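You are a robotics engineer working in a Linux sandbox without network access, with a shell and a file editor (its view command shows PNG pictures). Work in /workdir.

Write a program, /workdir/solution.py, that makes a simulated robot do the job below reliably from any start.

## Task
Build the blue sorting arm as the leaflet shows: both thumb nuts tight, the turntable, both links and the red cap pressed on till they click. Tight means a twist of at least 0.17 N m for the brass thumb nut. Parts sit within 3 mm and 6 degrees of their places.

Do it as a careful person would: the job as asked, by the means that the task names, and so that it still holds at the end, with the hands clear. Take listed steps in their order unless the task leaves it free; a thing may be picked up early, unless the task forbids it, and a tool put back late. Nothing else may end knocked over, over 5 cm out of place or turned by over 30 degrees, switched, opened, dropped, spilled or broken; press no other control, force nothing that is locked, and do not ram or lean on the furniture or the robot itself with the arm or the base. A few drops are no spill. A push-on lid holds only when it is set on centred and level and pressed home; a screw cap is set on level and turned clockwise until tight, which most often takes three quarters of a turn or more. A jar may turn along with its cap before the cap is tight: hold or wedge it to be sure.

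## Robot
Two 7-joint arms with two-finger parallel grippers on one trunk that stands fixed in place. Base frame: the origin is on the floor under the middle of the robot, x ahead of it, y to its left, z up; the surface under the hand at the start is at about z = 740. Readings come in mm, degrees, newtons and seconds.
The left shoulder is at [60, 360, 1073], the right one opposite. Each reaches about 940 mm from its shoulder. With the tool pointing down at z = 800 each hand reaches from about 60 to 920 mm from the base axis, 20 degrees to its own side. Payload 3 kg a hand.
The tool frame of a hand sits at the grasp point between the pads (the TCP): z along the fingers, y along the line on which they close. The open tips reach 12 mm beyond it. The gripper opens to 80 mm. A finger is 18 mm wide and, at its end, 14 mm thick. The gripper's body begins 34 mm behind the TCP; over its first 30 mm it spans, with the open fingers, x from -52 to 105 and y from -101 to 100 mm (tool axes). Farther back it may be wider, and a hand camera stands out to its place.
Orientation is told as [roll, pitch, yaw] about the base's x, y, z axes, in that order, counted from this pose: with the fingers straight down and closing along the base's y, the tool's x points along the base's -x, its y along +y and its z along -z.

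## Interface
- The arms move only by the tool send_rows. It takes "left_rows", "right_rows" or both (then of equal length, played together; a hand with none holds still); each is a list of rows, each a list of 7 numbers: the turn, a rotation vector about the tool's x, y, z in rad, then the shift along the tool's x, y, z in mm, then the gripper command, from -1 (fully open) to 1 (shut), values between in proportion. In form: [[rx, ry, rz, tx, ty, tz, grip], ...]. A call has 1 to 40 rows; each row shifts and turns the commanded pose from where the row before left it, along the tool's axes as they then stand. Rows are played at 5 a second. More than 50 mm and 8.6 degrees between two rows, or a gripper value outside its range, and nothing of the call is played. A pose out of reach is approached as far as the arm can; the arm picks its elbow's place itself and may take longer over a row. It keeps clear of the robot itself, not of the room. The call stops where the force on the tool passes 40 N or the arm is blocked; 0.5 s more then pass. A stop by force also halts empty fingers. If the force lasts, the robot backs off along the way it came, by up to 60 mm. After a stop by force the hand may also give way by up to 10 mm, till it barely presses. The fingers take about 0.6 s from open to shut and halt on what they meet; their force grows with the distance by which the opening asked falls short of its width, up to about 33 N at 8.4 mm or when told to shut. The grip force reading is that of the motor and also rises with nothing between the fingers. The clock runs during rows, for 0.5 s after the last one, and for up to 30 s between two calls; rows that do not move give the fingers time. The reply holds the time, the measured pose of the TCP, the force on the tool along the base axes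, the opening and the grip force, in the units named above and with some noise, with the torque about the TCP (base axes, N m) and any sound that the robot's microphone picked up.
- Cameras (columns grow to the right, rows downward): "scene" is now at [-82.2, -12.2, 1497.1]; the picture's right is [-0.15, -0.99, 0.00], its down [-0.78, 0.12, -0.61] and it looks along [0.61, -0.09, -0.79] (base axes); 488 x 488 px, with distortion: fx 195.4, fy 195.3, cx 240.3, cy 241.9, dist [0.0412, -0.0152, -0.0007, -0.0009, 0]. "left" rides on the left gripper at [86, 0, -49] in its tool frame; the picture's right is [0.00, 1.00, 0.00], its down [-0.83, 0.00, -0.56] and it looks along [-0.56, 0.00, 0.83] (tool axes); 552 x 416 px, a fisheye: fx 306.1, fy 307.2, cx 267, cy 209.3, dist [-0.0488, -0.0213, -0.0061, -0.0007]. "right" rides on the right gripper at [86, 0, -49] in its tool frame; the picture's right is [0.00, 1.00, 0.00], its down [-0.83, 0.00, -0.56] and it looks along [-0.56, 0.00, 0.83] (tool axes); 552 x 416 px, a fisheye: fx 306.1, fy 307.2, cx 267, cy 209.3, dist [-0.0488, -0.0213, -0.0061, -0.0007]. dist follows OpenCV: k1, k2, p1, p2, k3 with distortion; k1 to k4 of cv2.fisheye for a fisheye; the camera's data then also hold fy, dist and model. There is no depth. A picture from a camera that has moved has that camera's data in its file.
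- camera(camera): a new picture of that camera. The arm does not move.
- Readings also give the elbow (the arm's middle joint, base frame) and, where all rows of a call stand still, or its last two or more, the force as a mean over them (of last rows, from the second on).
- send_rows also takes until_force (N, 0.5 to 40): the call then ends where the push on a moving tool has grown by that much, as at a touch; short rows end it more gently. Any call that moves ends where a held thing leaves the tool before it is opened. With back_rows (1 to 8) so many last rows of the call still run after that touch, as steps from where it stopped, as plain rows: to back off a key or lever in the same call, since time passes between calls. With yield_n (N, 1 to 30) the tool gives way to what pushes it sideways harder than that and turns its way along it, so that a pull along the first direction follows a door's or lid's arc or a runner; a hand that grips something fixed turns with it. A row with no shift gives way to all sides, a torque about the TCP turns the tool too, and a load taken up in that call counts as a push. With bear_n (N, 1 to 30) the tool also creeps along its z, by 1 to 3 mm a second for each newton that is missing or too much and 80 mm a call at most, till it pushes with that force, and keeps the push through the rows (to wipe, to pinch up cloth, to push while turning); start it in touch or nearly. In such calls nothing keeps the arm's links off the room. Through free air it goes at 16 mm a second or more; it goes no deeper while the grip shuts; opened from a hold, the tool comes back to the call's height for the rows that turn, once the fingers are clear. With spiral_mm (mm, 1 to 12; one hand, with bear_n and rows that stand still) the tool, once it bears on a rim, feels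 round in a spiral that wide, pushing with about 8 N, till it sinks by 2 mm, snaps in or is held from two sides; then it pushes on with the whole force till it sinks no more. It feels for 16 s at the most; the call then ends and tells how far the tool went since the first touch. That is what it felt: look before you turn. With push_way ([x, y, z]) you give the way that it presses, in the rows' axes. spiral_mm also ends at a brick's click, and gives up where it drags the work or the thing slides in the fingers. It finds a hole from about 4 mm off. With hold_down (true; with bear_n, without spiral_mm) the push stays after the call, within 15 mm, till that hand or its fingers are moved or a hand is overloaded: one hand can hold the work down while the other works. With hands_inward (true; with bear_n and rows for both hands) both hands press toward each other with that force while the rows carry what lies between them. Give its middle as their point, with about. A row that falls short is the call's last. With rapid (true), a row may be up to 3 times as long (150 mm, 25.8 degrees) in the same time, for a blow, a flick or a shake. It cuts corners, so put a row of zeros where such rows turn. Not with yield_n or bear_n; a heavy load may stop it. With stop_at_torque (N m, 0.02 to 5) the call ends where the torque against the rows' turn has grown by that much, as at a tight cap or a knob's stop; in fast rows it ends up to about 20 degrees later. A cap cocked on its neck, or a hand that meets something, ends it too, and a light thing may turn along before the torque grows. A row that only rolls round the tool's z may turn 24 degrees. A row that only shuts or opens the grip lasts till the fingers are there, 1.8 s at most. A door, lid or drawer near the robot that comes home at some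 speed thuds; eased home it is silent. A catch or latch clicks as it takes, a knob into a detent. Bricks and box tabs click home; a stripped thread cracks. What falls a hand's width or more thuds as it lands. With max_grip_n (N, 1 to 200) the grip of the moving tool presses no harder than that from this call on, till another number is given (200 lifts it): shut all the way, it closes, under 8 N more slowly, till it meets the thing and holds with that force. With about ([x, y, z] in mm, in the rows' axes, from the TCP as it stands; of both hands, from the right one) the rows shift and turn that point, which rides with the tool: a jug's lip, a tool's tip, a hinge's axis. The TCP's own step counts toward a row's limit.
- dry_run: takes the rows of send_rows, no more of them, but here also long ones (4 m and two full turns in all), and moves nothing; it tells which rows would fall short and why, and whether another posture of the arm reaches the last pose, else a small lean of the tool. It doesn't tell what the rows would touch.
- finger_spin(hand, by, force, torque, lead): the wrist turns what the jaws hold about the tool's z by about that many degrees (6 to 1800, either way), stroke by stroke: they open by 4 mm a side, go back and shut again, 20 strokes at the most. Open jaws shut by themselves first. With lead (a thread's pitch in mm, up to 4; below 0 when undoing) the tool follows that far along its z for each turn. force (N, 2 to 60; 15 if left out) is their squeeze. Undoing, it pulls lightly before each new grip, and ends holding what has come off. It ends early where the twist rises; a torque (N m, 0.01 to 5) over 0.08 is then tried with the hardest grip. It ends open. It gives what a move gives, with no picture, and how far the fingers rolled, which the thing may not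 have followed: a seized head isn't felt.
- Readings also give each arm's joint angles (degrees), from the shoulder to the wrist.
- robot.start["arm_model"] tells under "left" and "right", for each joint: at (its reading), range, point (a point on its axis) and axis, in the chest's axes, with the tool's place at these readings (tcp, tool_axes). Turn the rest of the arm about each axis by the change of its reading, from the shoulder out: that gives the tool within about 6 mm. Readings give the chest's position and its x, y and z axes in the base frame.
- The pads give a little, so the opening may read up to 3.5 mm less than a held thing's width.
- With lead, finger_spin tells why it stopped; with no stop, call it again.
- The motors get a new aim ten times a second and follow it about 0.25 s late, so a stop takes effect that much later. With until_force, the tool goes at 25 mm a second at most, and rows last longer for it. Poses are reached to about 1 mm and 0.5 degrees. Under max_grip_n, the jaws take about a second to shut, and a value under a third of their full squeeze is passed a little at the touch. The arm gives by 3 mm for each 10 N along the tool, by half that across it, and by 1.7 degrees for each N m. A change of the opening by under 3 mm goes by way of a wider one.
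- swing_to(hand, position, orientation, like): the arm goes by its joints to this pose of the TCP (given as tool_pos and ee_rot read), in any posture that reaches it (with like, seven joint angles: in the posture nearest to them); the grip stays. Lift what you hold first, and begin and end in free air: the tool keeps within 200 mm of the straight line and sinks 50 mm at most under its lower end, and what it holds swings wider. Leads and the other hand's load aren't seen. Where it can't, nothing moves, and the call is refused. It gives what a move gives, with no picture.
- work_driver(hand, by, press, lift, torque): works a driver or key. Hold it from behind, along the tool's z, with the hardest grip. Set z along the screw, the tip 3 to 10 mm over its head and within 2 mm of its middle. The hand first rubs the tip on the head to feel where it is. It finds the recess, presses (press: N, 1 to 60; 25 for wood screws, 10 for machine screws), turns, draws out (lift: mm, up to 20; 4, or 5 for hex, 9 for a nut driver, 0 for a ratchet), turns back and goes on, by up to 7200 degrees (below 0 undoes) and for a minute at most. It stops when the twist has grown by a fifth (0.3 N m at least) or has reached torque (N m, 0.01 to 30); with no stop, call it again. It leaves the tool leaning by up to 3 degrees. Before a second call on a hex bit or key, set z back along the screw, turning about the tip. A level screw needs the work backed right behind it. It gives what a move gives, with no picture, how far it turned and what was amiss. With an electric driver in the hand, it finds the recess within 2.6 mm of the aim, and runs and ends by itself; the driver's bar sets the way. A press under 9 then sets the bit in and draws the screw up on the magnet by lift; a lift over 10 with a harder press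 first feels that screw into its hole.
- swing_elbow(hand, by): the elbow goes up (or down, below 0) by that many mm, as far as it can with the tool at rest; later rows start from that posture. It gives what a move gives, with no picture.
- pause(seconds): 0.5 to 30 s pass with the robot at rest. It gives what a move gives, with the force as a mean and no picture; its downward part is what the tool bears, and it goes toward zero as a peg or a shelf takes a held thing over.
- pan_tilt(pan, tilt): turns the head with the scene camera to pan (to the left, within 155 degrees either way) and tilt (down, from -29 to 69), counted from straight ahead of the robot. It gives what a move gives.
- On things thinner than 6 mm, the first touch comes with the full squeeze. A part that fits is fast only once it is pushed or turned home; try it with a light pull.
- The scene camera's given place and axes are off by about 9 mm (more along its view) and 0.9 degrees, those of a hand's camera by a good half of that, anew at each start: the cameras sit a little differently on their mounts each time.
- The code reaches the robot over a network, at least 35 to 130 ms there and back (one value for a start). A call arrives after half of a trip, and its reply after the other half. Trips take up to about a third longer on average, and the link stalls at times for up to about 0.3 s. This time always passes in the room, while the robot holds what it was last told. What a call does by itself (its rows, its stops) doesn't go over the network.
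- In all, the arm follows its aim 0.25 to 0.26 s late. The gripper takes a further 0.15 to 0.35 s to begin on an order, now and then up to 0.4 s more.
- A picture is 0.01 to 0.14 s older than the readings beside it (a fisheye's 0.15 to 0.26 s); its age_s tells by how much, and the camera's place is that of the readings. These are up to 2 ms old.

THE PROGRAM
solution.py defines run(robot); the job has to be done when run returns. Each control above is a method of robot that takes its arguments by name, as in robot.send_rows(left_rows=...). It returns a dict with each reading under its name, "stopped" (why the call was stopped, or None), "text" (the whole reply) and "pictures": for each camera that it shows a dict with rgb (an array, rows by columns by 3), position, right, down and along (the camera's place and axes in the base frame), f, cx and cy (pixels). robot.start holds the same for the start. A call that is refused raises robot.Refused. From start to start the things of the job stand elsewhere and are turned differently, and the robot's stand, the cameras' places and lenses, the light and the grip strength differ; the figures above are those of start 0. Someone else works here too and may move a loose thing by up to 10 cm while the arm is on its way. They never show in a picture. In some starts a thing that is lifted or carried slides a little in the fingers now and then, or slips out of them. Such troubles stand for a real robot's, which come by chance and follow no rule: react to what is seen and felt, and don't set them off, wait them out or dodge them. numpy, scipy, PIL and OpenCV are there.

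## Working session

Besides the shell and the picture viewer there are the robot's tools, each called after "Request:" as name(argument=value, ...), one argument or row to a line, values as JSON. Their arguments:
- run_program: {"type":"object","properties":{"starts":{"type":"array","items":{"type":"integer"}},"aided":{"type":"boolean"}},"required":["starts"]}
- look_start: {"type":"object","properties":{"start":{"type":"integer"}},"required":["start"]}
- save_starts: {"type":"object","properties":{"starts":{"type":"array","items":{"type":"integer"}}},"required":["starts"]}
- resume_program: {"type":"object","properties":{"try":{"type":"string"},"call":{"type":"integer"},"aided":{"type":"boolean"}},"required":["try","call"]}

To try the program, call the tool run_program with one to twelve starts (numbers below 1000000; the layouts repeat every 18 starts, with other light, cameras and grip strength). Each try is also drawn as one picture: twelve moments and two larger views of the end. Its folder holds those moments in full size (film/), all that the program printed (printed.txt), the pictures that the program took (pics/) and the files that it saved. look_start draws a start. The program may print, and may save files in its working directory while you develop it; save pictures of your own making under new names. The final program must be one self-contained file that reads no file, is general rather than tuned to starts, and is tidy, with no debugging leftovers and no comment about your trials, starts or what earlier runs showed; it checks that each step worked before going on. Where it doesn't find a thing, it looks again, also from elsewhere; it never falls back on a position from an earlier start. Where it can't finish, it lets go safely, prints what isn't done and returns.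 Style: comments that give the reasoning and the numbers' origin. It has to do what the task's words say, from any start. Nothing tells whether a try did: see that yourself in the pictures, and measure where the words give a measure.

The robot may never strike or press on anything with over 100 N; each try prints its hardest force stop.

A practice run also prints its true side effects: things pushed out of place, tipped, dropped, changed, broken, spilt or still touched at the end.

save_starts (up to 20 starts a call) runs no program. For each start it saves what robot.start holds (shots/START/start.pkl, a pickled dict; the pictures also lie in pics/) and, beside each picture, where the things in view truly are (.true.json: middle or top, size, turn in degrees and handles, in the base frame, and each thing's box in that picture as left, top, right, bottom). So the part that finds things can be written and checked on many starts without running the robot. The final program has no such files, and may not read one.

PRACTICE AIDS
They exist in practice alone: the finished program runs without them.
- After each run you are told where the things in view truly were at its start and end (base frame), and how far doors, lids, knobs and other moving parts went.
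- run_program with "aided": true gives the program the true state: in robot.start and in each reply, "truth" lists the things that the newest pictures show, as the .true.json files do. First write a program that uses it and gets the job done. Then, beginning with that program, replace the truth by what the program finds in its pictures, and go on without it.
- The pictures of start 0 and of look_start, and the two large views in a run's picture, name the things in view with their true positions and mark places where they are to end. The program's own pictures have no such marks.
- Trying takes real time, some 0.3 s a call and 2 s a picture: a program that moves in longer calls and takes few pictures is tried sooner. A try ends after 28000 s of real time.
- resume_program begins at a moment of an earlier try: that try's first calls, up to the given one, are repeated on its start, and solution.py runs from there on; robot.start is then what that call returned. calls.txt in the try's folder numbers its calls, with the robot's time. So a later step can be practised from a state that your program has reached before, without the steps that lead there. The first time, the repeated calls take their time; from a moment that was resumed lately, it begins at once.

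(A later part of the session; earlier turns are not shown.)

```bash
cd /workdir; cat src/50_camera.py src/55_find.py
```

```text
# --------------------------------------------------------------------------------------------
# The hand cameras
# --------------------------------------------------------------------------------------------

# Range of hues and least saturation.  The board is a blue of under 0.3, the racks an orange of under 0.55.
HUES = {'blue': (214, 255, 0.33), 'brass': (37, 65, 0.42), 'orange': (16, 39, 0.6), 'red': (-20, 14, 0.42)}


class Camera:
    """A fisheye on a gripper.  Its given place is some mm off, so the mount gets calibrated."""

    def __init__(self, picture, tool):
        axes = Rotation.from_matrix(np.array([picture[k] for k in ('right', 'down', 'along')]).T).as_matrix()
        self.given = self.mount = inv(tool) @ frame(axes, picture['position'])
        self.focal = np.array([picture['f'], picture['fy']])
        self.centre = np.array([picture['cx'], picture['cy']])
        self.lens = np.r_[np.array(picture['dist'])[::-1], 1]
        self.size = np.array(picture['rgb'].shape[1::-1])
        self.field = 0.97 * self.focal[0]   # the picture is black beyond one focal length from its centre

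    def project(self, local):
        off = np.hypot(local[..., 0], local[..., 1]) + 1e-9
        theta = np.arctan2(off, local[..., 2])
        scale = np.where(theta < 1.3, theta * np.polyval(self.lens, theta ** 2), 3.0) / off
        return self.centre + self.focal * scale[..., None] * local[..., :2]

    def rays(self, pixels):
        flat = (pixels - self.centre) / self.focal
        theta = bent = norm(flat)
        for _ in range(8):
            theta = np.minimum(bent / np.polyval(self.lens, theta ** 2), 1.3)
        return np.concatenate([unit(flat) * np.sin(theta)[..., None], np.cos(theta)[..., None]], -1)

    def covers(self, pixels, margin=4):
        return (((pixels > margin) & (pixels < self.size - 1 - margin)).all(-1)
                & (norm(pixels - self.centre) < self.field - margin))


@functools.lru_cache(maxsize=64)
def hand_shape(opening, own):
    """The gripper as something that blocks the view; its own camera sees only fingers and palm."""
    middles, halves = (part[:4 if own else 6] for part in hand_boxes(opening, opening))
    middles, halves = np.vstack([middles, middles[:3] * (1, -1, 1)]), np.vstack([halves, halves[:3]])
    return Shape([box(*zip(middle - half, middle + half)) for middle, half in zip(middles, halves)])


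def hidden(points, eye, things):
    """Which points the things hide from the eye."""
    hid = np.zeros(len(points), bool)
    sights = unit(points - eye)
    for thing in things:
        middle = thing.middle - eye
        passing = ~hid & (middle @ middle - np.maximum(sights @ middle, 0) ** 2 < thing.shape.radius ** 2)
        if passing.any() and thing.shape is not BOARD:
            back = inv(thing.pose)
            hid[passing] = thing.shape.hides(apply(back, points[passing]), apply(back, eye))
    return hid


class View:
    """A picture, with the camera and the tool pose that took it and the hands that may be in it."""

    def __init__(self, rgb, camera, tool, hands):
        self.camera, self.tool, self.hands = camera, tool, hands
        # Exposure differs from picture to picture: bring the brighter parts of the table to one level.
        image = cv2.GaussianBlur(rgb.astype(np.float32), (0, 0), 0.6)
        self.image = image * np.float32(160 / np.percentile(image[:290:3, 60:-60:3].mean(2), 75))

    @property
    def pose(self):
        return self.tool @ self.camera.mount

    @property
    def eye(self):
        return self.pose[:3, 3]

    def project(self, points):
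        return self.camera.project(apply(inv(self.pose), points))

    def rays(self, pixels):
        return self.camera.rays(pixels) @ self.pose[:3, :3].T

    def at_height(self, pixels, z):
        rays = self.rays(pixels)
        return self.eye + rays * ((z - self.eye[2]) / np.minimum(rays[..., 2:], -0.05))

    def sees(self, points, things=()):
        return self.camera.covers(self.project(points)) & ~hidden(points, self.eye, [*self.hands, *things])

    def trace(self, thing, others):
        """The thing's visible edges: points, their pixels, the normals there, and their lengths in pixels."""
        lines = thing.shape.lines(apply(inv(thing.pose), self.eye))
        points = apply(thing.pose, lines[:, :3])
        seen = self.sees(points, [thing, *others])
        points = points[seen]
        pixels = self.project(points)
        along = self.project(points + lines[seen, 3:] @ thing.pose[:3, :3].T * 0.1) - pixels
        return points, pixels, unit(along[:, ::-1] * (-1, 1)), norm(along) * 10 * thing.shape.step

    def match(self, pixels, normals, reach):
        """How far along each normal the picture has its likeliest edge, and how clear that is (0 to 1).

        Grain makes slopes of 2 or 3 grey levels a pixel; from 10 on, an edge counts in full.
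        """
        steps = np.arange(-reach - 1, reach + 1.01, 0.5)
        along = normals[:, None, ::-1] * (-1, 1)
        across = pixels[:, None] + normals[:, None] * steps[:, None]
        profile = sum(cv2.remap(self.image, (across + along * side).astype(np.float32), None, cv2.INTER_CUBIC)
                      for side in (-1.2, 0, 1.2)) / 3
        slope = norm(profile[:, 2:] - profile[:, :-2])
        before, here, after, steps = slope[:, :-2], slope[:, 1:-1], slope[:, 2:], steps[2:-2]
        peaks = (here >= after) & (here > before) & (here > 2)
        best = np.argmax(peaks * np.sqrt(here) * np.exp(-0.5 * (steps / (0.6 * reach)) ** 2), 1)
        a, b, c, found = (v[np.arange(len(best)), best] for v in (before, here, after, peaks))
        return (steps[best] + 0.25 * found * (a - c) / np.minimum(a - 2 * b + c, -1e-6),
                found * np.clip((b - 2) / 8, 0, 1))

    def tensor(self):
        """Products of the picture's slopes (xx, xy, yy), summed over the colours."""
        dx, dy = (cv2.Sobel(self.image, -1, *order) / 8 for order in ((1, 0), (0, 1)))
        return np.dstack([(dx * dx).sum(2), (dx * dy).sum(2), (dy * dy).sum(2)])

    def edge_maps(self):
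        """How clear an edge each pixel has, for each of eight directions of its normal."""
        xx, xy, yy = cv2.split(self.tensor)
        clear = np.clip((np.sqrt(xx + yy) - 3) / 8, 0, 1)
        twice = np.arctan2(2 * xy, xx - yy)
        return [clear * np.clip(2 * np.cos(twice - k * math.pi / 4) - 0.8, 0, 1) for k in range(8)]

    @functools.lru_cache(maxsize=32)
    def tint(self, colour):
        """Which pixels have a part's colour.  Steel mirrors its surroundings, so it is told by its corners."""
        hue, saturation, value = cv2.split(cv2.cvtColor(self.image, cv2.COLOR_RGB2HSV))
        if colour in HUES:
            first, last, least = HUES[colour]
            return ((hue - first) % 360 < last - first) & (saturation > least) & (value > 20)
        if colour == 'steel':
            xx, xy, yy = cv2.split(cv2.GaussianBlur(self.tensor, (0, 0), 3))
            return ((xx + yy) / 2 - np.hypot((xx - yy) / 2, xy) > 12) & (saturation < 0.4)
        # Black and white are judged against what is round them, since the arms cast deep shadows.
        patch = np.ones((round(70 * self.camera.focal[0] / max(self.eye[2] - TABLE, 120)),) * 2)
        if colour == 'black':
            ground = cv2.morphologyEx(cv2.medianBlur(value, 5), cv2.MORPH_CLOSE, patch)
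            return (value < 0.68 * ground) & (value < 125) & (ground > 100) & (saturation < 0.45)
        red = cv2.medianBlur(np.ascontiguousarray(self.image[..., 0]), 5)
        return (red > 1.1 * cv2.morphologyEx(red, cv2.MORPH_OPEN, patch)) & (saturation < 0.2)

    def covered(self, things):
        """The pixels that show these things, with a small margin.  Parts may lie on the base's plate."""
        mask = np.zeros(self.image.shape[:2], np.uint8)
        for thing in [*things, *self.hands]:
            for body in thing.shape.bodies[thing.shape in (BASE, BOARD):]:
                pixels = self.project(apply(thing.pose, body.outline))
                pixels = pixels[norm(pixels - self.camera.centre) < 1.3 * self.camera.field]
                if len(pixels) > 2:
                    cv2.fillConvexPoly(mask, cv2.convexHull(pixels.round().astype(np.int32)), 1)
        return cv2.dilate(mask, np.ones((5, 5))) > 0


def agreement(thing, views, others, slack=1.0):
    """The share of the thing's visible edges that the pictures show, and their length in pixels."""
    shown = length = 1e-6
    for view in views:
        _, pixels, normals, lengths = view.trace(thing, others)
        if len(pixels):
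            miss, clear = view.match(pixels, normals, 3)
            shown += lengths @ (clear * np.exp(-0.5 * (miss / slack) ** 2))
            length += lengths.sum()
    return shown / length, length


def fit(things, views, others, spread, reaches=(6, 4, 3, 2, 2), axes=SAME, offset=(0, 0, 0), cameras=()):
    """Move the things, as one body, till their edges lie on those in the pictures.

    spread: how far they may be from their present pose (three shifts, three turns, in the given axes).
    reaches: how many pixels to search in each round, beginning at the given offset.
    The mounts of the given cameras are fitted too.
    """
    for thing in things:
        thing.pose = shift(offset) @ thing.pose
    home = frame(axes[:3, :3], things[0].middle)
    # The task gives the error of a hand camera's mount as about 5 mm and 0.5 degrees.
    spread = np.r_[spread, [4, 4, 4, 0.6, 0.6, 0.6] * len(cameras)].reshape(-1, 6)
    stiffness = (spread * np.repeat([1, math.pi / 180], 3)).ravel() ** -2.0
    moved = np.concatenate([offset @ axes[:3, :3], np.zeros(3), *[untwist(inv(c.given) @ c.mount) for c in cameras]])
    for reach in reaches:
        rates, misses, weights = [np.zeros((0, len(moved)))], [[]], [[]]
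        for view, thing in itertools.product(views, things):
            points, pixels, normals, lengths = view.trace(thing, [t for t in things + others if t is not thing])
            if not len(points):
                continue
            miss, clear = view.match(pixels, normals, reach)
            slope = ((view.project(points[:, None] + 0.1 * np.eye(3)) - pixels[:, None]) @ normals[..., None])[..., 0] * 10
            rate = np.zeros((len(points), len(moved)))
            for i, (pose, sign) in enumerate([(home, 1)] + [(view.pose, -(c is view.camera)) for c in cameras]):
                pull = sign * slope @ pose[:3, :3]
                rate[:, 6 * i:6 * i + 6] = np.c_[pull, np.cross(apply(inv(pose), points), pull)]
            rates.append(rate)
            misses.append(miss)
            weights.append(clear * np.minimum(lengths, 8) / 8)   # neighbouring pixels err alike
        rates, misses, weights = (np.concatenate(v) for v in (rates, misses, weights))
        step = np.zeros(len(moved))
        for width in (0.6, 0.4, 0.3, 0.25, 0.25):
            trust = weights / (1 + ((rates @ step - misses) / (width * reach)) ** 2) ** 2 / (0.3 * reach) ** 2
            step = np.linalg.solve(rates.T * trust @ rates + np.diag(stiffness),
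                                   rates.T @ (trust * misses) - stiffness * moved)
        moved += step
        motion = home @ twist(step[:6]) @ inv(home)
        home = frame(home[:3, :3], apply(motion, home[:3, 3]))
        for thing in things:
            thing.pose = motion @ thing.pose
        for camera, change in zip(cameras, step[6:].reshape(-1, 6)):
            camera.mount = camera.mount @ twist(change)


def merit(share, length):
    """Shown edges count for a pose and missing ones against it, so that of two poses with one
    outline the one wins that also explains the holes and steps."""
    return (share - 0.45) * length


def refine(thing, views, others, spread, axes=SAME, hop=3.5):
    """Fit a thing from its present pose and from a few beside it, since a fit can catch on the
    wrong one of two parallel edges.  Returns the share of its edges that the pictures show."""
    start, best = thing.pose, None
    hops = [k * hop * axes[:3, i] for i in range(3) if spread[i] > hop / 2 for k in BOTH]
    for offset in [np.zeros(3)] + hops:
        thing.pose = start
        fit([thing], views, others, spread, axes=axes, offset=offset)
        found = agreement(thing, views, others)
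        if best is None or merit(*found) > merit(*best[0]) + 0.02 * found[1]:
            best = found, thing.pose
    thing.pose = best[1]
    return best[0][0]
# --------------------------------------------------------------------------------------------
# Finding a part whose place is not known
# --------------------------------------------------------------------------------------------

FREE = (12, 12, 12, 15, 15, 15)   # spread for the fit of a part that may lie anyhow


def plan_view(layer, views, known, middle, reach, height):
    """A level grid of 4 mm cells round a point, and for each cell the mean of what layer(view) shows there."""
    steps = np.arange(-reach, reach, 4.0)
    grid = np.dstack([*np.meshgrid(middle[0] + steps, middle[1] + steps), np.full((len(steps),) * 2, height)])
    hits, looks = np.zeros((2, *grid.shape[:2]), np.float32)
    for view in views:
        pixels = view.project(grid).astype(np.float32)
        free = ~view.covered(known)
        weight = view.camera.covers(pixels) * (300 / norm(grid - view.eye)) ** 2
        hits += weight * cv2.remap(np.float32(free * layer(view)), pixels, None, cv2.INTER_LINEAR)
        looks += weight * (cv2.remap(np.float32(free), pixels, None, cv2.INTER_LINEAR) + 0.3)
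    return grid, hits / (looks + 0.02)


def peaks(heat, spacing, count, least):
    """Cells (row, column) with the highest values, down to a fifth of the best."""
    least = max(least, 0.2 * heat.max())
    for _ in range(count):
        row, column = np.unravel_index(np.argmax(heat), heat.shape)
        if heat[row, column] >= least:
            yield row, column
            cv2.circle(heat, (int(column), int(row)), round(spacing), 0, -1)


def patches(kind, views, known, board, middle, reach, floor):
    """The places within reach of a point where the views show the part's colour, the strongest first."""
    grid, shares = plan_view(lambda view: view.tint(kind.colour), views, known, middle, reach, floor + 9)
    # The table ends some 40 mm before the board.  The dark floor beyond makes a band along that
    # edge, far longer than a black part.
    if kind.colour == 'black':
        shares = cv2.morphologyEx(shares, cv2.MORPH_TOPHAT, np.ones((25, 1)))
    local = apply(inv(board), grid) - BOARD.middle
    shares[(abs(local[..., 0] - 20) > 240) | (abs(local[..., 1]) > 520)] *= 0.15
    size = min(kind.shape.radius, 45) / 4
    return [grid[cell] for cell in peaks(cv2.GaussianBlur(shares, (0, 0), 0.4 * size), size, 7, 0.04)]


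def seek_base(views):
    """The base's pose, or None.  All round its plate the picture steps down in red, to the bluish board."""
    grid, red = plan_view(lambda view: view.image[..., 0], views, [], (600, 0), 560, TABLE + MAT + 8)
    level = cv2.GaussianBlur(np.log(red + 10), (0, 0), 1)
    slopes = np.dstack(np.gradient(level)[::-1]) * (cv2.erode(red, np.ones((7, 7))) > 30)[..., None]
    plate = BASE.bodies[0].corners
    length, width = np.ptp(plate, axis=0)[:2]
    yaws = range(0, 180, 4)
    scores = np.zeros((len(yaws), *red.shape), np.float32)
    for (i, yaw), side in itertools.product(enumerate(yaws), range(4)):
        out, along = spin(Z, yaw + 90 * side)[:2, :2].T
        depth, span = (width, length) if side % 2 else (length, width)
        steps = np.pad(np.clip(-slopes @ out / 0.025, -1, 1), 40)
        for column, row in np.round((out * depth / 2 + along * span * np.linspace(-0.45, 0.45, 10)[:, None]) / 4).astype(int):
            scores[i] += steps[40 + row:, 40 + column:][:len(red), :len(red)] / 40
    found = [(0.65, None)]
    for row, column in peaks(scores.max(0), 8, 4, 0.3):
        for over in (0, 180):
            turn = spin(Z, yaws[scores[:, row, column].argmax()] + over)
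            base = Thing(BASE, shift(*grid[row, column, :2], TABLE + MAT) @ turn @ shift(-plate.mean(0) * (1, 1, 0)))
            fit([base], views, [], (20, 20, 10, 1, 1, 10), (14, 10, 8, 6, 4, 3, 2, 2))
            found.append((agreement(base, views, [], 1.5)[0], base.pose))
    pose = max(found, key=lambda f: f[0])[1]
    return None if pose is None else shift(*pose[:2, 3], TABLE + MAT) @ spin(Z, bearing(pose[:3, 0]))


def seek_leaflet(views, board):
    """The leaflet's pose: its foot is the first long edge behind the board.  Unseen, it is taken to be right there."""
    feet = np.array([[board @ shift(x, 0, -MAT) @ spin(Z, yaw) for yaw in np.arange(-15, 15.1, 0.75)]
                     for x in np.arange(BOARD.high[0] + 16, 300, 2)])
    points = moved(feet, np.linspace(-150, 150, 40)[:, None] * Y)
    hits, looks = np.zeros((2, *feet.shape[:2]))
    for view in views:
        pixels = view.project(points.reshape(len(points), -1, 3)).astype(np.float32)
        seen = view.camera.covers(pixels) * cv2.remap(np.float32(~view.covered([])), pixels, None, cv2.INTER_NEAREST)
        clear = seen * cv2.remap(np.max(view.edge_maps(), 0), pixels, None, cv2.INTER_LINEAR)
        hits, looks = (total + v.reshape(points.shape[:3]).sum(2) for total, v in ((hits, clear), (looks, seen)))
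    scores = hits / (looks + 10)
    row = np.argmax(scores.max(1) > max(0.75 * scores.max(), 0.3))
    foot = feet[row, scores[row].argmax() if row else 20]
    trials = [Thing(LEAFLET, foot @ shift(0, y, 0) @ LEAFLET_LEAN) for y in range(-60, 61, 3)]
    return shift(-2 * foot[:3, 0]) @ max(trials, key=lambda trial: agreement(trial, views, [], 2.0)[0]).pose


def guesses(kind, view, known, place, floor, count=6):
    """Poses near a place that suit one picture best: all the part's lies, slid over maps of its edges."""
    shape = kind.shape
    poses, leans = kind.lies
    poses = poses.copy()
    heights = floor + moved(poses, kind.centre[None])[:, 0, 2]
    poses[:, :3, 3] += np.c_[np.tile(place[:2], (len(poses), 1)), np.full(len(poses), floor)]
    ways, lines, counts = shape.aspects
    toward = (view.eye - moved(poses, shape.middle[None])) @ poses[:, :3, :3]
    aspect = np.argmax(toward[:, 0] @ ways.T, 1)
    pixels = view.project(moved(poses, lines[aspect, :, :3]))
    along = view.project(moved(poses, lines[aspect, :, :3] + 0.1 * lines[aspect, :, 3:])) - pixels
    layers = np.round(np.arctan2(along[..., 0], -along[..., 1]) * 8 / math.pi).astype(int) % 8
    pixels = np.concatenate([pixels, view.project(moved(poses, kind.marrow))], 1)
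    layers = np.c_[layers, np.full((len(poses), len(kind.marrow)), 8)]

    # Yaws are 10 degrees apart, so an edge may be off by a twelfth of the radius: the maps are spread by that.
    stride = max(2, round(shape.radius / 12 * view.camera.focal[0] / norm(place - view.eye)))
    maps = [cv2.blur(cv2.dilate(m, np.ones((stride + 1 | 1,) * 2)), (stride | 1,) * 2) for m in view.edge_maps()]
    maps = np.array(maps + [view.tint(kind.colour) | (kind.colour == 'steel')], np.float32)
    maps[:, view.covered(known) | ~view.camera.covers(np.dstack(np.mgrid[:maps.shape[1], :maps.shape[2]][::-1]))] = 0.3
    slides = stride * np.array(list(itertools.product(range(-7, 8), repeat=2)))
    maps = np.pad(maps, ((0, 0), *[(14 * stride,) * 2] * 2), constant_values=0.3)
    pixels = np.clip(pixels.round().astype(int), -7 * stride, view.camera.size - 1 + 7 * stride) + 14 * stride
    index = (layers * maps.shape[1] + pixels[..., 1]) * maps.shape[2] + pixels[..., 0]
    weights = np.r_[np.full(64, 1 / 64), np.full(len(kind.marrow), 0.5 / len(kind.marrow))]
    scores = np.array([maps.ravel()[index + row * maps.shape[2] + column] @ weights for column, row in slides])
    merit = (scores.max(0) - 0.75) * (counts[aspect] / counts.mean()) ** 0.5 - leans / 1000

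    found = []
    for i in np.argsort(-merit)[:300]:
        centre = apply(poses[i], kind.centre)
        pose = shift(view.at_height(view.project(centre) + slides[scores[:, i].argmax()], heights[i]) - centre) @ poses[i]
        if all(np.greater(apart(kind.nearest(pose, other), other, kind.centre), (8, 22)).any() for other in found):
            found.append(pose)
            if len(found) == count:
                break
    return found


def colour_share(kind, pose, views, known):
    """The share of a part's visible pixels that have its colour."""
    points, hits, count = apply(pose, kind.marrow), 0, 1e-6
    for view in views:
        columns, rows = view.project(points[view.sees(points, known)]).round().astype(int).T
        hits, count = hits + view.tint(kind.colour)[rows, columns].sum(), count + len(rows)
    return hits / count


def plausible(kind, pose, views, known):
    """Whether a part at that pose would have its colour in the pictures and something to lie on."""
    points = apply(pose, kind.shape.cloud)
    bottom = points[:, 2].min()
    borne = bottom < TABLE + 25 or cKDTree(points).query(
        np.vstack([apply(t.pose, t.shape.cloud) for t in known]), distance_upper_bound=8)[0].min() < 8
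    return borne and bottom > TABLE - 4 and (kind.colour == 'steel' or colour_share(kind, pose, views, known) > 0.4)


def slid(part, gripped, tool, views, known):
    """The pose that suits the views best for a part that may have slid in the fingers, after a score for it.

    It can only have turned between the pads and sunk along them; the less, the likelier.
    """
    def score(trial, share):
        return share - np.dot(apart(trial.pose, gripped, part.kind.centre), (1 / 250, 1 / 600))

    closing, spread, found = tool[:3, 1], (6, 0.5, 6, 2, 12, 2), []
    for turn, sunk in itertools.product((0, -13, 13, -26, 26, -42, 42), (0, 6, 12, 18, 25)):
        trial = Thing(part.shape, shift(sunk * (closing * closing[2] - Z)) @ spin(closing, turn, tool[:3, 3]) @ gripped)
        fit([trial], views, known, spread, (9, 6, 4, 3, 2), tool)
        found.append((score(trial, agreement(trial, views, known)[0]), trial))
    found = [(score(trial, refine(trial, views, known, spread, tool, 5)), trial)
             for _, trial in sorted(found, key=lambda f: -f[0])[:3]]
    best, trial = max(found, key=lambda f: f[0])
    return best, trial.pose


def hole_votes(pose, views, known):
    """For each view that faces an end of the cap: positive if it speaks for the hole being where the pose has it.

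    The hole has an eighth less red than the ring round it, or still less; the top has as much.
    """
    ring, votes = YAWS[:, :3, 0], []
    for view, (sign, height) in itertools.product(views, ((1, 0), (-1, CAP.shape.high[2]))):
        points = moved(pose, np.array([radius * ring + height * Z for radius in (1.3, 5)]))
        if angle(-sign * pose[:3, 2], view.eye - points[0, 0]) < 68 and view.sees(points[1], known).all():
            middle, rim = cv2.remap(view.image, view.project(points).astype(np.float32), None, cv2.INTER_LINEAR)[..., 0].mean(1)
            votes.append(sign * np.clip(1 - middle / rim - 0.06, -0.1, 0.1))
    return votes


def nearest_views(views, place, count):
    return sorted((v for v in views if v.sees(place[None])[0]), key=lambda v: norm(v.eye - place))[:count]


def search(kind, views, known, place, floor, hints):
    """The pose near a place that suits the views best, as (merit, share of shown edges, pose).

    hints: poses to try besides those in which the part would lie on the floor.
    """
    views = nearest_views(views, place, 3)
    hints = [pose for pose in hints if norm(apply(pose, kind.shape.middle) - place) < kind.shape.radius + 40]
    found = []
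    for view in views[:2]:
        reach = np.clip(kind.shape.radius / 5 * view.camera.focal[0] / norm(view.eye - place), 4, 12)
        for pose in guesses(kind, view, known, place, floor) + (hints if view is views[0] else []):
            trial = Thing(kind.shape, pose)
            fit([trial], views, known, FREE, np.geomspace(reach, 2, 7).round())
            found.append((merit(*agreement(trial, views, known)), trial))
    best = (-math.inf, 0, None)
    for _, trial in sorted(found, key=lambda f: -f[0])[:3]:
        refine(trial, views, known, FREE, trial.pose)
        share, length = agreement(trial, views, known)
        if merit(share, length) > best[0] and plausible(kind, trial.pose, views, known):
            best = merit(share, length), share, trial.pose
    return best
```

```bash
cd /workdir; cat src/60_eyes.py src/70_grips.py
```

```text
# --------------------------------------------------------------------------------------------
# Looking
# --------------------------------------------------------------------------------------------

ALLOWED = np.array([3.0, 6.0])   # mm and degrees by which a part may be off its place, from the task


def pointing(place, yaw=0, pitch=0):
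    """A tool pose with level fingers; a positive pitch lifts the camera."""
    return shift(place) @ spin(Z, yaw) @ spin(Y, pitch) @ POINTING_DOWN


class Eyes:
    """Takes the hand cameras where they see well, and keeps the room's things up to date."""

    def __init__(self, room):
        self.room = room
        self.active = room.arms[0]   # the arm at work; the other is parked
        self.build_views = []        # the latest pictures of the build

    def use(self, arm):
        self.park(self.room.other(arm))
        self.active = arm

    def park(self, arm):
        parking = self.room.parking(arm)
        if not arm.near(parking, 30, 10) and not self.room.travel(arm, parking):
            raise Trouble(f'the {arm.side} hand has no clear way out')

    def picture(self, arm):
        rgb = arm.robot.camera(camera=arm.side)['pictures'][arm.side]['rgb']
        return View(rgb, arm.camera, arm.pose, [a.hand(a is arm) for a in self.room.arms])

    def look(self, arm, points, distance, earlier=(), but=None, turned=0):
        """A picture of the points from about that distance, from another side than the earlier views.

        turned: by how much the hand should also be turned from those views.  None if there is no way.
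        """
        room, camera, target = self.room, arm.camera, points.mean(0)
        # The fingers fill the lower third of the picture, so the target is put above the middle.
        spots = [apply(camera.mount, reach * camera.rays(camera.centre + pixel))
                 for pixel in ((0, -55), (-100, -40), (100, -40)) for reach in (distance, 1.35 * distance)]
        turns = [pointing(target, yaw, pitch) for yaw in range(-180, 180, 20) for pitch in (-35, -18, 0, 20)]
        tools = np.array([turn @ shift(-spot) for turn in turns for spot in spots])
        joints, spare = arm.chain.solve(tools)
        eyes = (tools @ camera.mount)[:, :3, 3]
        cost = (np.degrees(abs(joints - arm.joints)).sum(1) / 200 + np.maximum(20 - spare, 0) / 20
                + 3 * np.log(norm(eyes - target)))
        for view in earlier:
            cost += np.maximum(45 - angle(eyes - target, view.eye - target), 0) / 12
            cost += np.maximum(turned - angle(tools[:, :3, 1], view.tool[:3, 1]), 0) / 20
        free = np.flatnonzero(spare > 3)
        if len(free):
            free = free[room.gaps(arm, tools[free], joints[free]) > 14]
        blocking = [t for t in room.things(but) if t is not room.board] + [room.other(arm).hand(False)]
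        ranked = []
        for i in sorted(free, key=lambda i: cost[i]):
            if len(ranked) < 20 or cost[i] < ranked[4][0]:
                hand = Thing(arm.hand(True).shape, tools[i])
                ranked = sorted([*ranked, (cost[i] + 6 * hidden(points, eyes[i], [hand, *blocking]).mean(), i)])
        return next((self.picture(arm) for _, i in ranked[:20] if room.travel(arm, tools[i])), None)

    def close_views(self, points, distance, but=None, count=2, earlier=()):
        """The earlier pictures and some more of the points, all from different sides, by the arm that is better placed."""
        def effort(arm):
            return abs(norm(points.mean(0) - arm.chain.shoulder) - 500) - 120 * (arm is self.active)

        views, count = [*earlier], len(earlier) + count
        for arm in sorted(self.room.arms, key=effort):
            self.use(arm)
            while len(views) < count and (view := self.look(arm, points, distance, views, but)):
                views.append(view)
            if len(views) == count:
                return views
        raise Trouble('there is no place to look from')

    def overviews(self, arm, places):
        """Pictures from high above the places, with the camera lifted so as to look nearly straight down."""
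        self.use(arm)
        views = []
        for x, y in places:
            poses = [pointing((x - back, y, TABLE + 310), 0, pitch) for back, pitch in ((0, 15), (50, 0), (110, -15))]
            if any(self.room.travel(arm, pose) for pose in poses):
                views.append(self.picture(arm))
        return views

    def sweep(self, arm):
        """Overviews of the arm's half of the board and the table beside it."""
        side = np.sign(arm.chain.shoulder[1])
        return self.overviews(arm, apply(self.room.base.pose, [(-40, 330 * side, 0), (0, 60 * side, 0)])[:, :2])

    def survey(self):
        """Find the base, calibrate both cameras on it, and find the parts."""
        room, views = self.room, []
        for thing in (room.base, *room.parts):
            thing.pose = None
        for arm in room.arms[::-1]:
            side = np.sign(arm.chain.shoulder[1])
            for place in ((560, 200 * side), (500, 0), (660, 60 * side), (450, 400 * side)):
                if room.base.pose is None:
                    views = self.overviews(arm, [place])
                    room.base.pose = seek_base(views) if views else None
        if room.base.pose is None:
            raise Trouble('the base is not to be found')
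        self.follow_base()
        room.leaflet.pose = seek_leaflet(views, room.board.pose)
        close = []
        for arm in room.arms[::-1]:
            views += self.sweep(arm)
            # Views with the hand turned different ways tell the mount's error from the base's place.
            own = []
            while len(own) < 4 and (view := self.look(arm, room.base.marks + Z, 200, own, room.base, 60)):
                own.append(view)
            close += own
        cameras = [arm.camera for arm in room.arms]
        fit([room.base], views + close, [], (10, 10, 0.3, 0.1, 0.1, 3), (24, 18, 14, 10, 8, 6, 4, 3, 2, 2, 2),
            cameras=cameras)
        if any(agreement(room.base, [v for v in views + close if v.camera is c], [])[0] < 0.6 for c in cameras):
            raise Trouble('the cameras do not agree on the base')
        self.follow_base()
        room.leaflet.pose = seek_leaflet(views, room.board.pose)
        self.build_views = close[-2:]

        racked = [part for part in room.parts if part.rack is not None]
        for part in racked:
            part.pose = room.board.pose @ part.rack
        for part in racked:
            if refine(part, nearest_views(views + close, part.middle, 4), room.things(part), (3, 3, 1, 3, 3, 3)) < 0.5:
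                part.pose = None
        doubtful = []
        for part in sorted(room.lost(), key=lambda p: (p.kind.colour == 'steel', -p.shape.radius)):
            _, share, part.pose = self.candidates(part, views + close, room.board.middle, 520)[0]
            if part.pose is not None and share < 0.7:
                doubtful.append(part)
        for part in doubtful:
            self.measure(part)
        self.find_lost()

    def follow_base(self):
        self.room.board.pose = self.room.racks.pose = self.room.base.pose

    def candidates(self, part, views, middle, reach, floor=None):
        """Poses that the views suggest for a part, as search gives them, the best first."""
        room, known, found = self.room, self.room.things(part), [(-math.inf, 0, None)]
        for place in patches(part.kind, views, known, room.board.pose, middle, reach, floor or TABLE + MAT):
            if not any(share > 0.65 and norm(apply(pose, part.shape.middle) - place) < part.shape.radius
                       for _, share, pose in found):
                found.append(search(part.kind, views, known, place, floor or room.floor(place), room.nests(part)))
        return sorted(found, key=lambda f: -f[0])

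    def find_lost(self):
        """Look for each lost part where it was last seen, then all over the table."""
        room, wide = self.room, []
        for part in room.lost():
            last = part.last_seen
            if last is not None:
                spot = np.array([*last[:2], TABLE + 20])
                views = self.close_views(spot + 40 * np.vstack([np.eye(3, 3), -np.eye(2, 3)]), 230, count=3)
                self.recheck(views)
                # A part that fell over the build may have come to rest on top of it.
                floors = [None] + [TABLE + h for h in (55, 85, 115) if norm(spot - room.base.middle) < 170]
                found = sorted((f for floor in floors for f in self.candidates(part, views, spot, 200, floor)),
                               key=lambda f: -f[0])
                if self.confirm(part, found):
                    continue
            wide = wide or [view for arm in room.arms for view in self.sweep(arm)]
            part.missing = not self.confirm(part, self.candidates(part, wide, room.board.middle, 600))

    def confirm(self, part, candidates):
        for _, share, pose in candidates[:3]:
            if share > 0.35:
                part.pose = pose
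                if self.measure(part):
                    return True
        return False

    def measure(self, part):
        """Take two close pictures of a loose part and fit its pose; False, and the part lost, if it isn't there."""
        room, kind, start = self.room, part.kind, part.pose
        views = self.close_views(part.marks, 130 + part.shape.radius, part)
        known, place, floor = room.things(part), part.middle, max(part.bottom, TABLE)
        if part.rack is not None:
            racked = room.board.pose @ part.rack
            if np.less(apart(kind.nearest(start, racked), racked, kind.centre), (6, 12)).all():
                part.pose = racked
                if refine(part, views, known, (2, 2, 0.3, 1.5, 1.5, 2), racked) > 0.55:
                    return True
        part.pose = start
        refine(part, views, known, FREE, start)
        share, length = agreement(part, views, known)
        found = [search(kind, views, known, place, floor if floor > TABLE + 25 else room.floor(place), room.nests(part))]
        if plausible(kind, part.pose, views, known):
            found.append((merit(share, length), share, part.pose))
        _, share, pose = max(found, key=lambda f: f[0])
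        if share < 0.5:
            part.lose(place)
            return False
        # A part that is all but at rest on the floor is taken to be so, unless the pictures object.
        part.pose = kind.levelled(pose)
        part.pose = shift(0, 0, room.floor(part.middle) - part.bottom) @ part.pose
        if np.greater(apart(kind.nearest(part.pose, pose), pose, kind.centre), (3, 9)).any() \
                or refine(part, views, known, (3, 3, 0.05, 0.05, 0.05, 5)) < share - 0.04:
            part.pose = pose
        if kind is CAP:
            self.tell_ends(part, views)
        part.pose, part.missing = kind.rolled(part.pose), False
        return True

    def tell_ends(self, cap, views):
        """The cap's outline is the same both ways up; look till an end shows which way it lies."""
        known = self.room.things(cap)
        while abs(sum(hole_votes(cap.pose, views, known))) < 0.05 and len(views) < 5:
            views = self.close_views(cap.marks, 130, cap, 1, views)
        if sum(hole_votes(cap.pose, views, known)) < 0:
            cap.pose = cap.pose @ spin(Y, 180, cap.shape.middle)

    def shown(self, part, views):
        """The share of a known part's edges that the views show about where it should be, and their length."""
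        trial, known = Thing(part.shape, part.pose), self.room.things(part)
        fit([trial], views, known, (3, 3, 0.7, 1.5, 1.5, 4), (4, 3, 2))
        return agreement(trial, views, known, 1.5)

    def check(self, view, part):
        """Just before a grip: are the part and its loose neighbours still where they were measured?"""
        room, measured, middle = self.room, part.pose, part.middle
        for other in room.parts:
            if other.pose is not None and not other.fitted and norm(other.middle - middle) < 170 \
                    and view.sees(other.marks).mean() > 0.7:
                share, length = self.shown(other, [view])
                if length > 60 and share < 0.35 and (other.kind.colour == 'steel' or colour_share(
                        other.kind, other.pose, [view], room.things(other)) < 0.4):
                    other.lose()
        if room.lost():
            raise Trouble(f'the {room.lost()[0].name} is not where it was')
        trial = Thing(part.shape, measured)
        share = refine(trial, [view], room.things(part), (3, 3, 0.3, 0.5, 0.5, 5))
        distance, turn = apart(part.kind.nearest(trial.pose, measured), measured, part.kind.centre)
        if share < 0.4 or distance > 2.5 or turn > 5:
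            raise Trouble('it has moved since it was measured')

    def recheck(self, views):
        """A part that only rests in its place can be knocked out by later work: verify any that the views miss."""
        for part in self.room.parts:
            if part.fitted and not part.fast:
                share, length = self.shown(part, views)
                if length > 200 and share < 0.45:
                    self.verify(part)

    def measure_build(self, views):
        """Fit the base and all that is on it as one body, since the board slides under some 14 N."""
        room, built = self.room, self.room.built()
        others, before = [t for t in room.things() if t not in built], [t.pose for t in built]
        found = []
        for play, reaches in ((2, (4, 3, 2, 2)), (12, (24, 16, 10, 6, 4, 3, 2, 2))):
            if not found or found[0][0] < 0.55:
                for thing, pose in zip(built, before):
                    thing.pose = pose
                fit(built, views, others, (play, play, 0.1, 0.05, 0.05, play / 3), reaches)
                found.append((agreement(room.base, views, built[1:] + others)[0] - play / 200, [t.pose for t in built]))
        for thing, pose in zip(built, max(found, key=lambda f: f[0])[1]):
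            thing.pose = pose
        if apart(room.base.pose, before[0])[0] > 3:
            for part in room.parts:
                if part in others and part.bottom > TABLE + MAT / 2:
                    part.pose = room.base.pose @ inv(before[0]) @ part.pose
        self.follow_base()

    def measure_mates(self, part, views):
        for mate in part.mates:
            fit([mate], views, self.room.things(mate), (1, 1, 0.3, 1, 1, 1), (3, 2, 2))

    def measure_hold(self, arm, thorough=False):
        """See how the part sits in the fingers; where it may have slid, the other hand's camera looks too."""
        room, part, gripped = self.room, arm.part, arm.pose @ arm.hold
        views, known = [self.picture(arm)], room.things()
        part.pose = gripped
        share = refine(part, views, known, (1.5, 0.3, 1.5, 1, 3, 1), arm.pose)
        rival, pose = slid(part, gripped, arm.pose, views, known)
        if (thorough or share < 0.5 or (rival > share and apart(pose, part.pose, part.kind.centre)[0] > 3)
                or np.greater(apart(part.kind.nearest(part.pose, gripped), gripped, part.kind.centre), (2, 3)).any()):
            if second := self.second_view(room.other(arm), part, views):
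                share, part.pose = slid(part, gripped, arm.pose, views + [second], known)
            elif rival > share + 0.04:
                share, part.pose = rival, pose
        if share < 0.37:
            part.pose = gripped
        arm.hold = inv(arm.pose) @ part.pose
        views[0].hands.append(Thing(part.shape, part.pose))
        return views[0]

    def second_view(self, arm, part, earlier):
        """A picture of a held part by the idle hand, from as near as the other hand lets it come; or None."""
        try:
            return self.look(arm, part.marks, 170 + part.shape.radius, earlier) or self.look(arm, part.marks, 320, earlier)
        except Trouble:
            return None
        finally:
            self.park(arm)

    def verify(self, part, raised=0):
        """Look whether a part sits in its place, or so many mm above it; one that doesn't counts as loose again."""
        room, views = self.room, []
        part.fitted = False
        for leeway in (1, part.leeway):
            views = self.build_views = self.close_views(part.marks, 140 + part.shape.radius, part, earlier=views)
            self.measure_build(views)
            self.measure_mates(part, views)
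            part.pose = goal = room.goal(part, raised)
            seen = refine(part, views, room.things(part), (2.5, 2.5, 2.5, 3, 3, 3), goal) > 0.45
            part.pose = part.kind.nearest(part.pose, goal)
            if seen and (room.off_goal(part, raised) < leeway * ALLOWED).all():
                part.fitted = True
                return True
        if not seen:
            part.lose(apply(goal, part.shape.middle))
        return False
# --------------------------------------------------------------------------------------------
# Choosing a grip
# --------------------------------------------------------------------------------------------

BACK = 56.0    # drawn back by this, the fingertips are 10 mm clear of anything that fits before the palm
SPARE = 8.0    # by how much the fingers open wider than the part


class Grips:
    """Ways to hold a part: tool poses in the part's axes, with the width held and a cost."""

    def __init__(self, tools, widths, costs):
        self.tools, self.widths, self.costs = np.array(tools), np.array(widths, float), np.array(costs, float)

    def tilts(self, shape, poses, slack=0):
        """For each pose of the part and each grip, how far the hand leans; infinite if too far, or into the floor."""
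        floor = min(Thing(shape, poses[0]).bottom, TABLE + MAT)
        ups, index = np.unique(poses[:, 2].round(5), axis=0, return_inverse=True)
        heights = (ups @ self.tools).swapaxes(0, 1)
        tilts = np.degrees(np.arccos(np.clip(-heights[..., 2], -1, 1)))
        fits = tilts < 76 + 5 * slack
        lowest = (heights[fits, :3] @ hand_corners(hand_boxes(0, 20)).T).min(1) + heights[fits, 3]
        fits[fits] = lowest > floor + 0.3 - slack
        return np.where(fits, tilts, np.inf)[index.ravel()]

    def usable(self, shape, poses):
        kept = np.isfinite(self.tilts(shape, poses)).any(0)
        return Grips(self.tools[kept], self.widths[kept], self.costs[kept])


@functools.lru_cache(maxsize=None)
def all_grips(kind):
    """Each of the kind's holds, from every 15 degrees round its closing axis, with the pads more or less on it."""
    offsets = np.array(list(itertools.product((0, -3, 3, -5.5, 5.5, -8, 8), [0], (0, 2, 4, 6, 8, 10, 11.5))))
    plane = np.array(list(itertools.product(np.arange(-20.5, 21), [0], np.arange(-20.5, 21))))
    found = []
    for point, axis, width, cost in kind.holds:
        first = shift(point) @ align(Y, axis)
        faces = [kind.shape.inside(apply(first, plane + k * (width / 2 - 0.9) * Y)) for k in BOTH]
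        contact = apply(first, plane[faces[0] & faces[1]])   # square millimetres where both pads would bear
        for turn, over in itertools.product(range(0, 360, 15), (0, 180)):
            tool = first @ spin(Y, turn) @ spin(Z, over)
            local = apply(inv(tool), contact) + offsets[:, None]
            areas = ((abs(local[..., 0]) < 9) & (abs(local[..., 2] - 0.5) < 11.5)).sum(1)
            found += [(tool @ shift(-offset), width, cost + 40 / (area + 5) + abs(offset) @ (0.22, 0, 0.07))
                      for offset, area in zip(offsets, areas) if area >= 10]
    return Grips(*zip(*found))


class Station:
    """A place where the part is taken or set down, in any of some poses, with the cost of each grip there.

    out: the way the part goes from there, or comes.  Costs are first guessed from the tool's tilt,
    and only the promising ones are worked out.  A grip that is already taken is judged less strictly.
    """

    def __init__(self, room, arm, part, grips, poses, out, prices=0, taking=False):
        self.room, self.arm, self.part, self.grips, self.out, self.taking = room, arm, part, grips, out, taking
        self.poses, self.slack = poses, 2.0 * (arm.part is part)
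        self.costs = grips.tilts(part.shape, poses, self.slack) / (40 if taking else 20) + np.reshape(prices, (-1, 1))
        for tool in arm.shunned:
            local = np.linalg.inv(poses) @ tool
            parallel = np.tensordot(local[:, :3, :3], grips.tools[:, :3, :3], [(1, 2)] * 2) > 2.85
            self.costs += 1.5 * parallel * (norm(local[:, None, :3, 3] - grips.tools[:, :3, 3]) < 12)
        self.known, self.parked = np.isinf(self.costs), room.parked(room.other(arm))

    def points(self):
        return self.room.cloud(self.poses[:, :3, 3], 190 + 2 * self.part.shape.radius, self.part)

    def work_out(self, columns):
        """Replace the best guesses for some grips by their true costs."""
        rows = np.argsort(np.where(self.known[:, columns], np.inf, self.costs[:, columns]), 0)[:12]
        rows, columns = (a[~self.known[rows, columns]] for a in np.broadcast_arrays(rows, columns))
        self.known[rows, columns] = True
        for width in np.unique(self.grips.widths[columns]):
            which = self.grips.widths[columns] == width
            grips = self.grips.tools[columns[which]]
            self.costs[rows[which], columns[which]] += self.cost(self.poses[rows[which]] @ grips, grips, width)

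    def cost(self, tools, grips, width):
        """The price of narrow gaps and of joints near their limits; infinite where the hand doesn't fit or reach."""
        room, chain = self.room, self.arm.chain
        costs, left = np.zeros(len(tools)), np.arange(len(tools))

        def charge(test, least, ample, price):
            nonlocal left
            if len(left):
                margin = test(left) + self.slack
                costs[left] += np.where(margin < least, np.inf, price * np.maximum(1 - margin / ample, 0))
                left = left[margin >= least]

        opened, shut = hand_boxes(width, width + SPARE, BACK), hand_boxes(width, width)
        points = self.points[norm(self.points - tools[:, :3, 3].mean(0)) < 200 + np.ptp(tools[:, :3, 3], axis=0).max()]
        charge(lambda i: room.corner_gap(tools[i], hand_corners(opened)), 0.3, 2, 0.4)
        if self.taking:   # all of the part but the faces that are held
            charge(lambda i: hand_gap(grips[i], hand_boxes(width + 6, width + SPARE, BACK), self.part.shape.cloud), 1.2, 3, 1)
        charge(lambda i: hand_gap(tools[i], opened, points), 1.0, 6, 2)
        for share in (0.4, 1):
            charge(lambda i: hand_gap(shift(share * self.out) @ tools[i], shut, points), 1.0, 4, 1)
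        joints = np.zeros((len(tools), 7))

        def reach(i):
            joints[i], spare = chain.solve(tools[i])
            ends = (tools[i] @ shift(-BACK * Z), shift(self.out) @ tools[i])
            return np.min([spare] + [chain.solve(end, joints[i])[1] for end in ends], 0)

        charge(reach, 4, 25, 2)
        charge(lambda i: room.link_gap(self.arm, joints[i], self.parked), 8, 25, 1)
        return costs + 0.6 * ((joints[:, 6] - chain.middle[6]) / chain.span[6]) ** 2

    def best(self, column):
        """The tool's pose and the part's for a grip."""
        pose = self.poses[self.costs[:, column].argmin()]
        return pose @ self.grips.tools[column], pose


def best_grip(grips, stations, limit=math.inf):
    """The total cost and number of a grip within 0.5 of the cheapest, or None if there is none under the limit."""
    columns = np.arange(len(grips.costs))
    while True:
        totals = grips.costs + sum(s.costs.min(0) for s in stations)
        settled = np.all([s.known[s.costs.argmin(0), columns] for s in stations], 0)
        done, open_ = np.where(settled, totals, np.inf), np.where(settled, np.inf, totals)
        best = done.min(initial=math.inf)
        if open_.min(initial=math.inf) >= min(best - 0.5, limit):
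            return (best, done.argmin()) if best < limit else None
        batch = np.argsort(open_)[:60]
        for station in stations:
            batch = batch[~settled[batch] & (grips.costs[batch] + sum(s.costs[:, batch].min(0) for s in stations) < limit)]
            station.work_out(batch)
```

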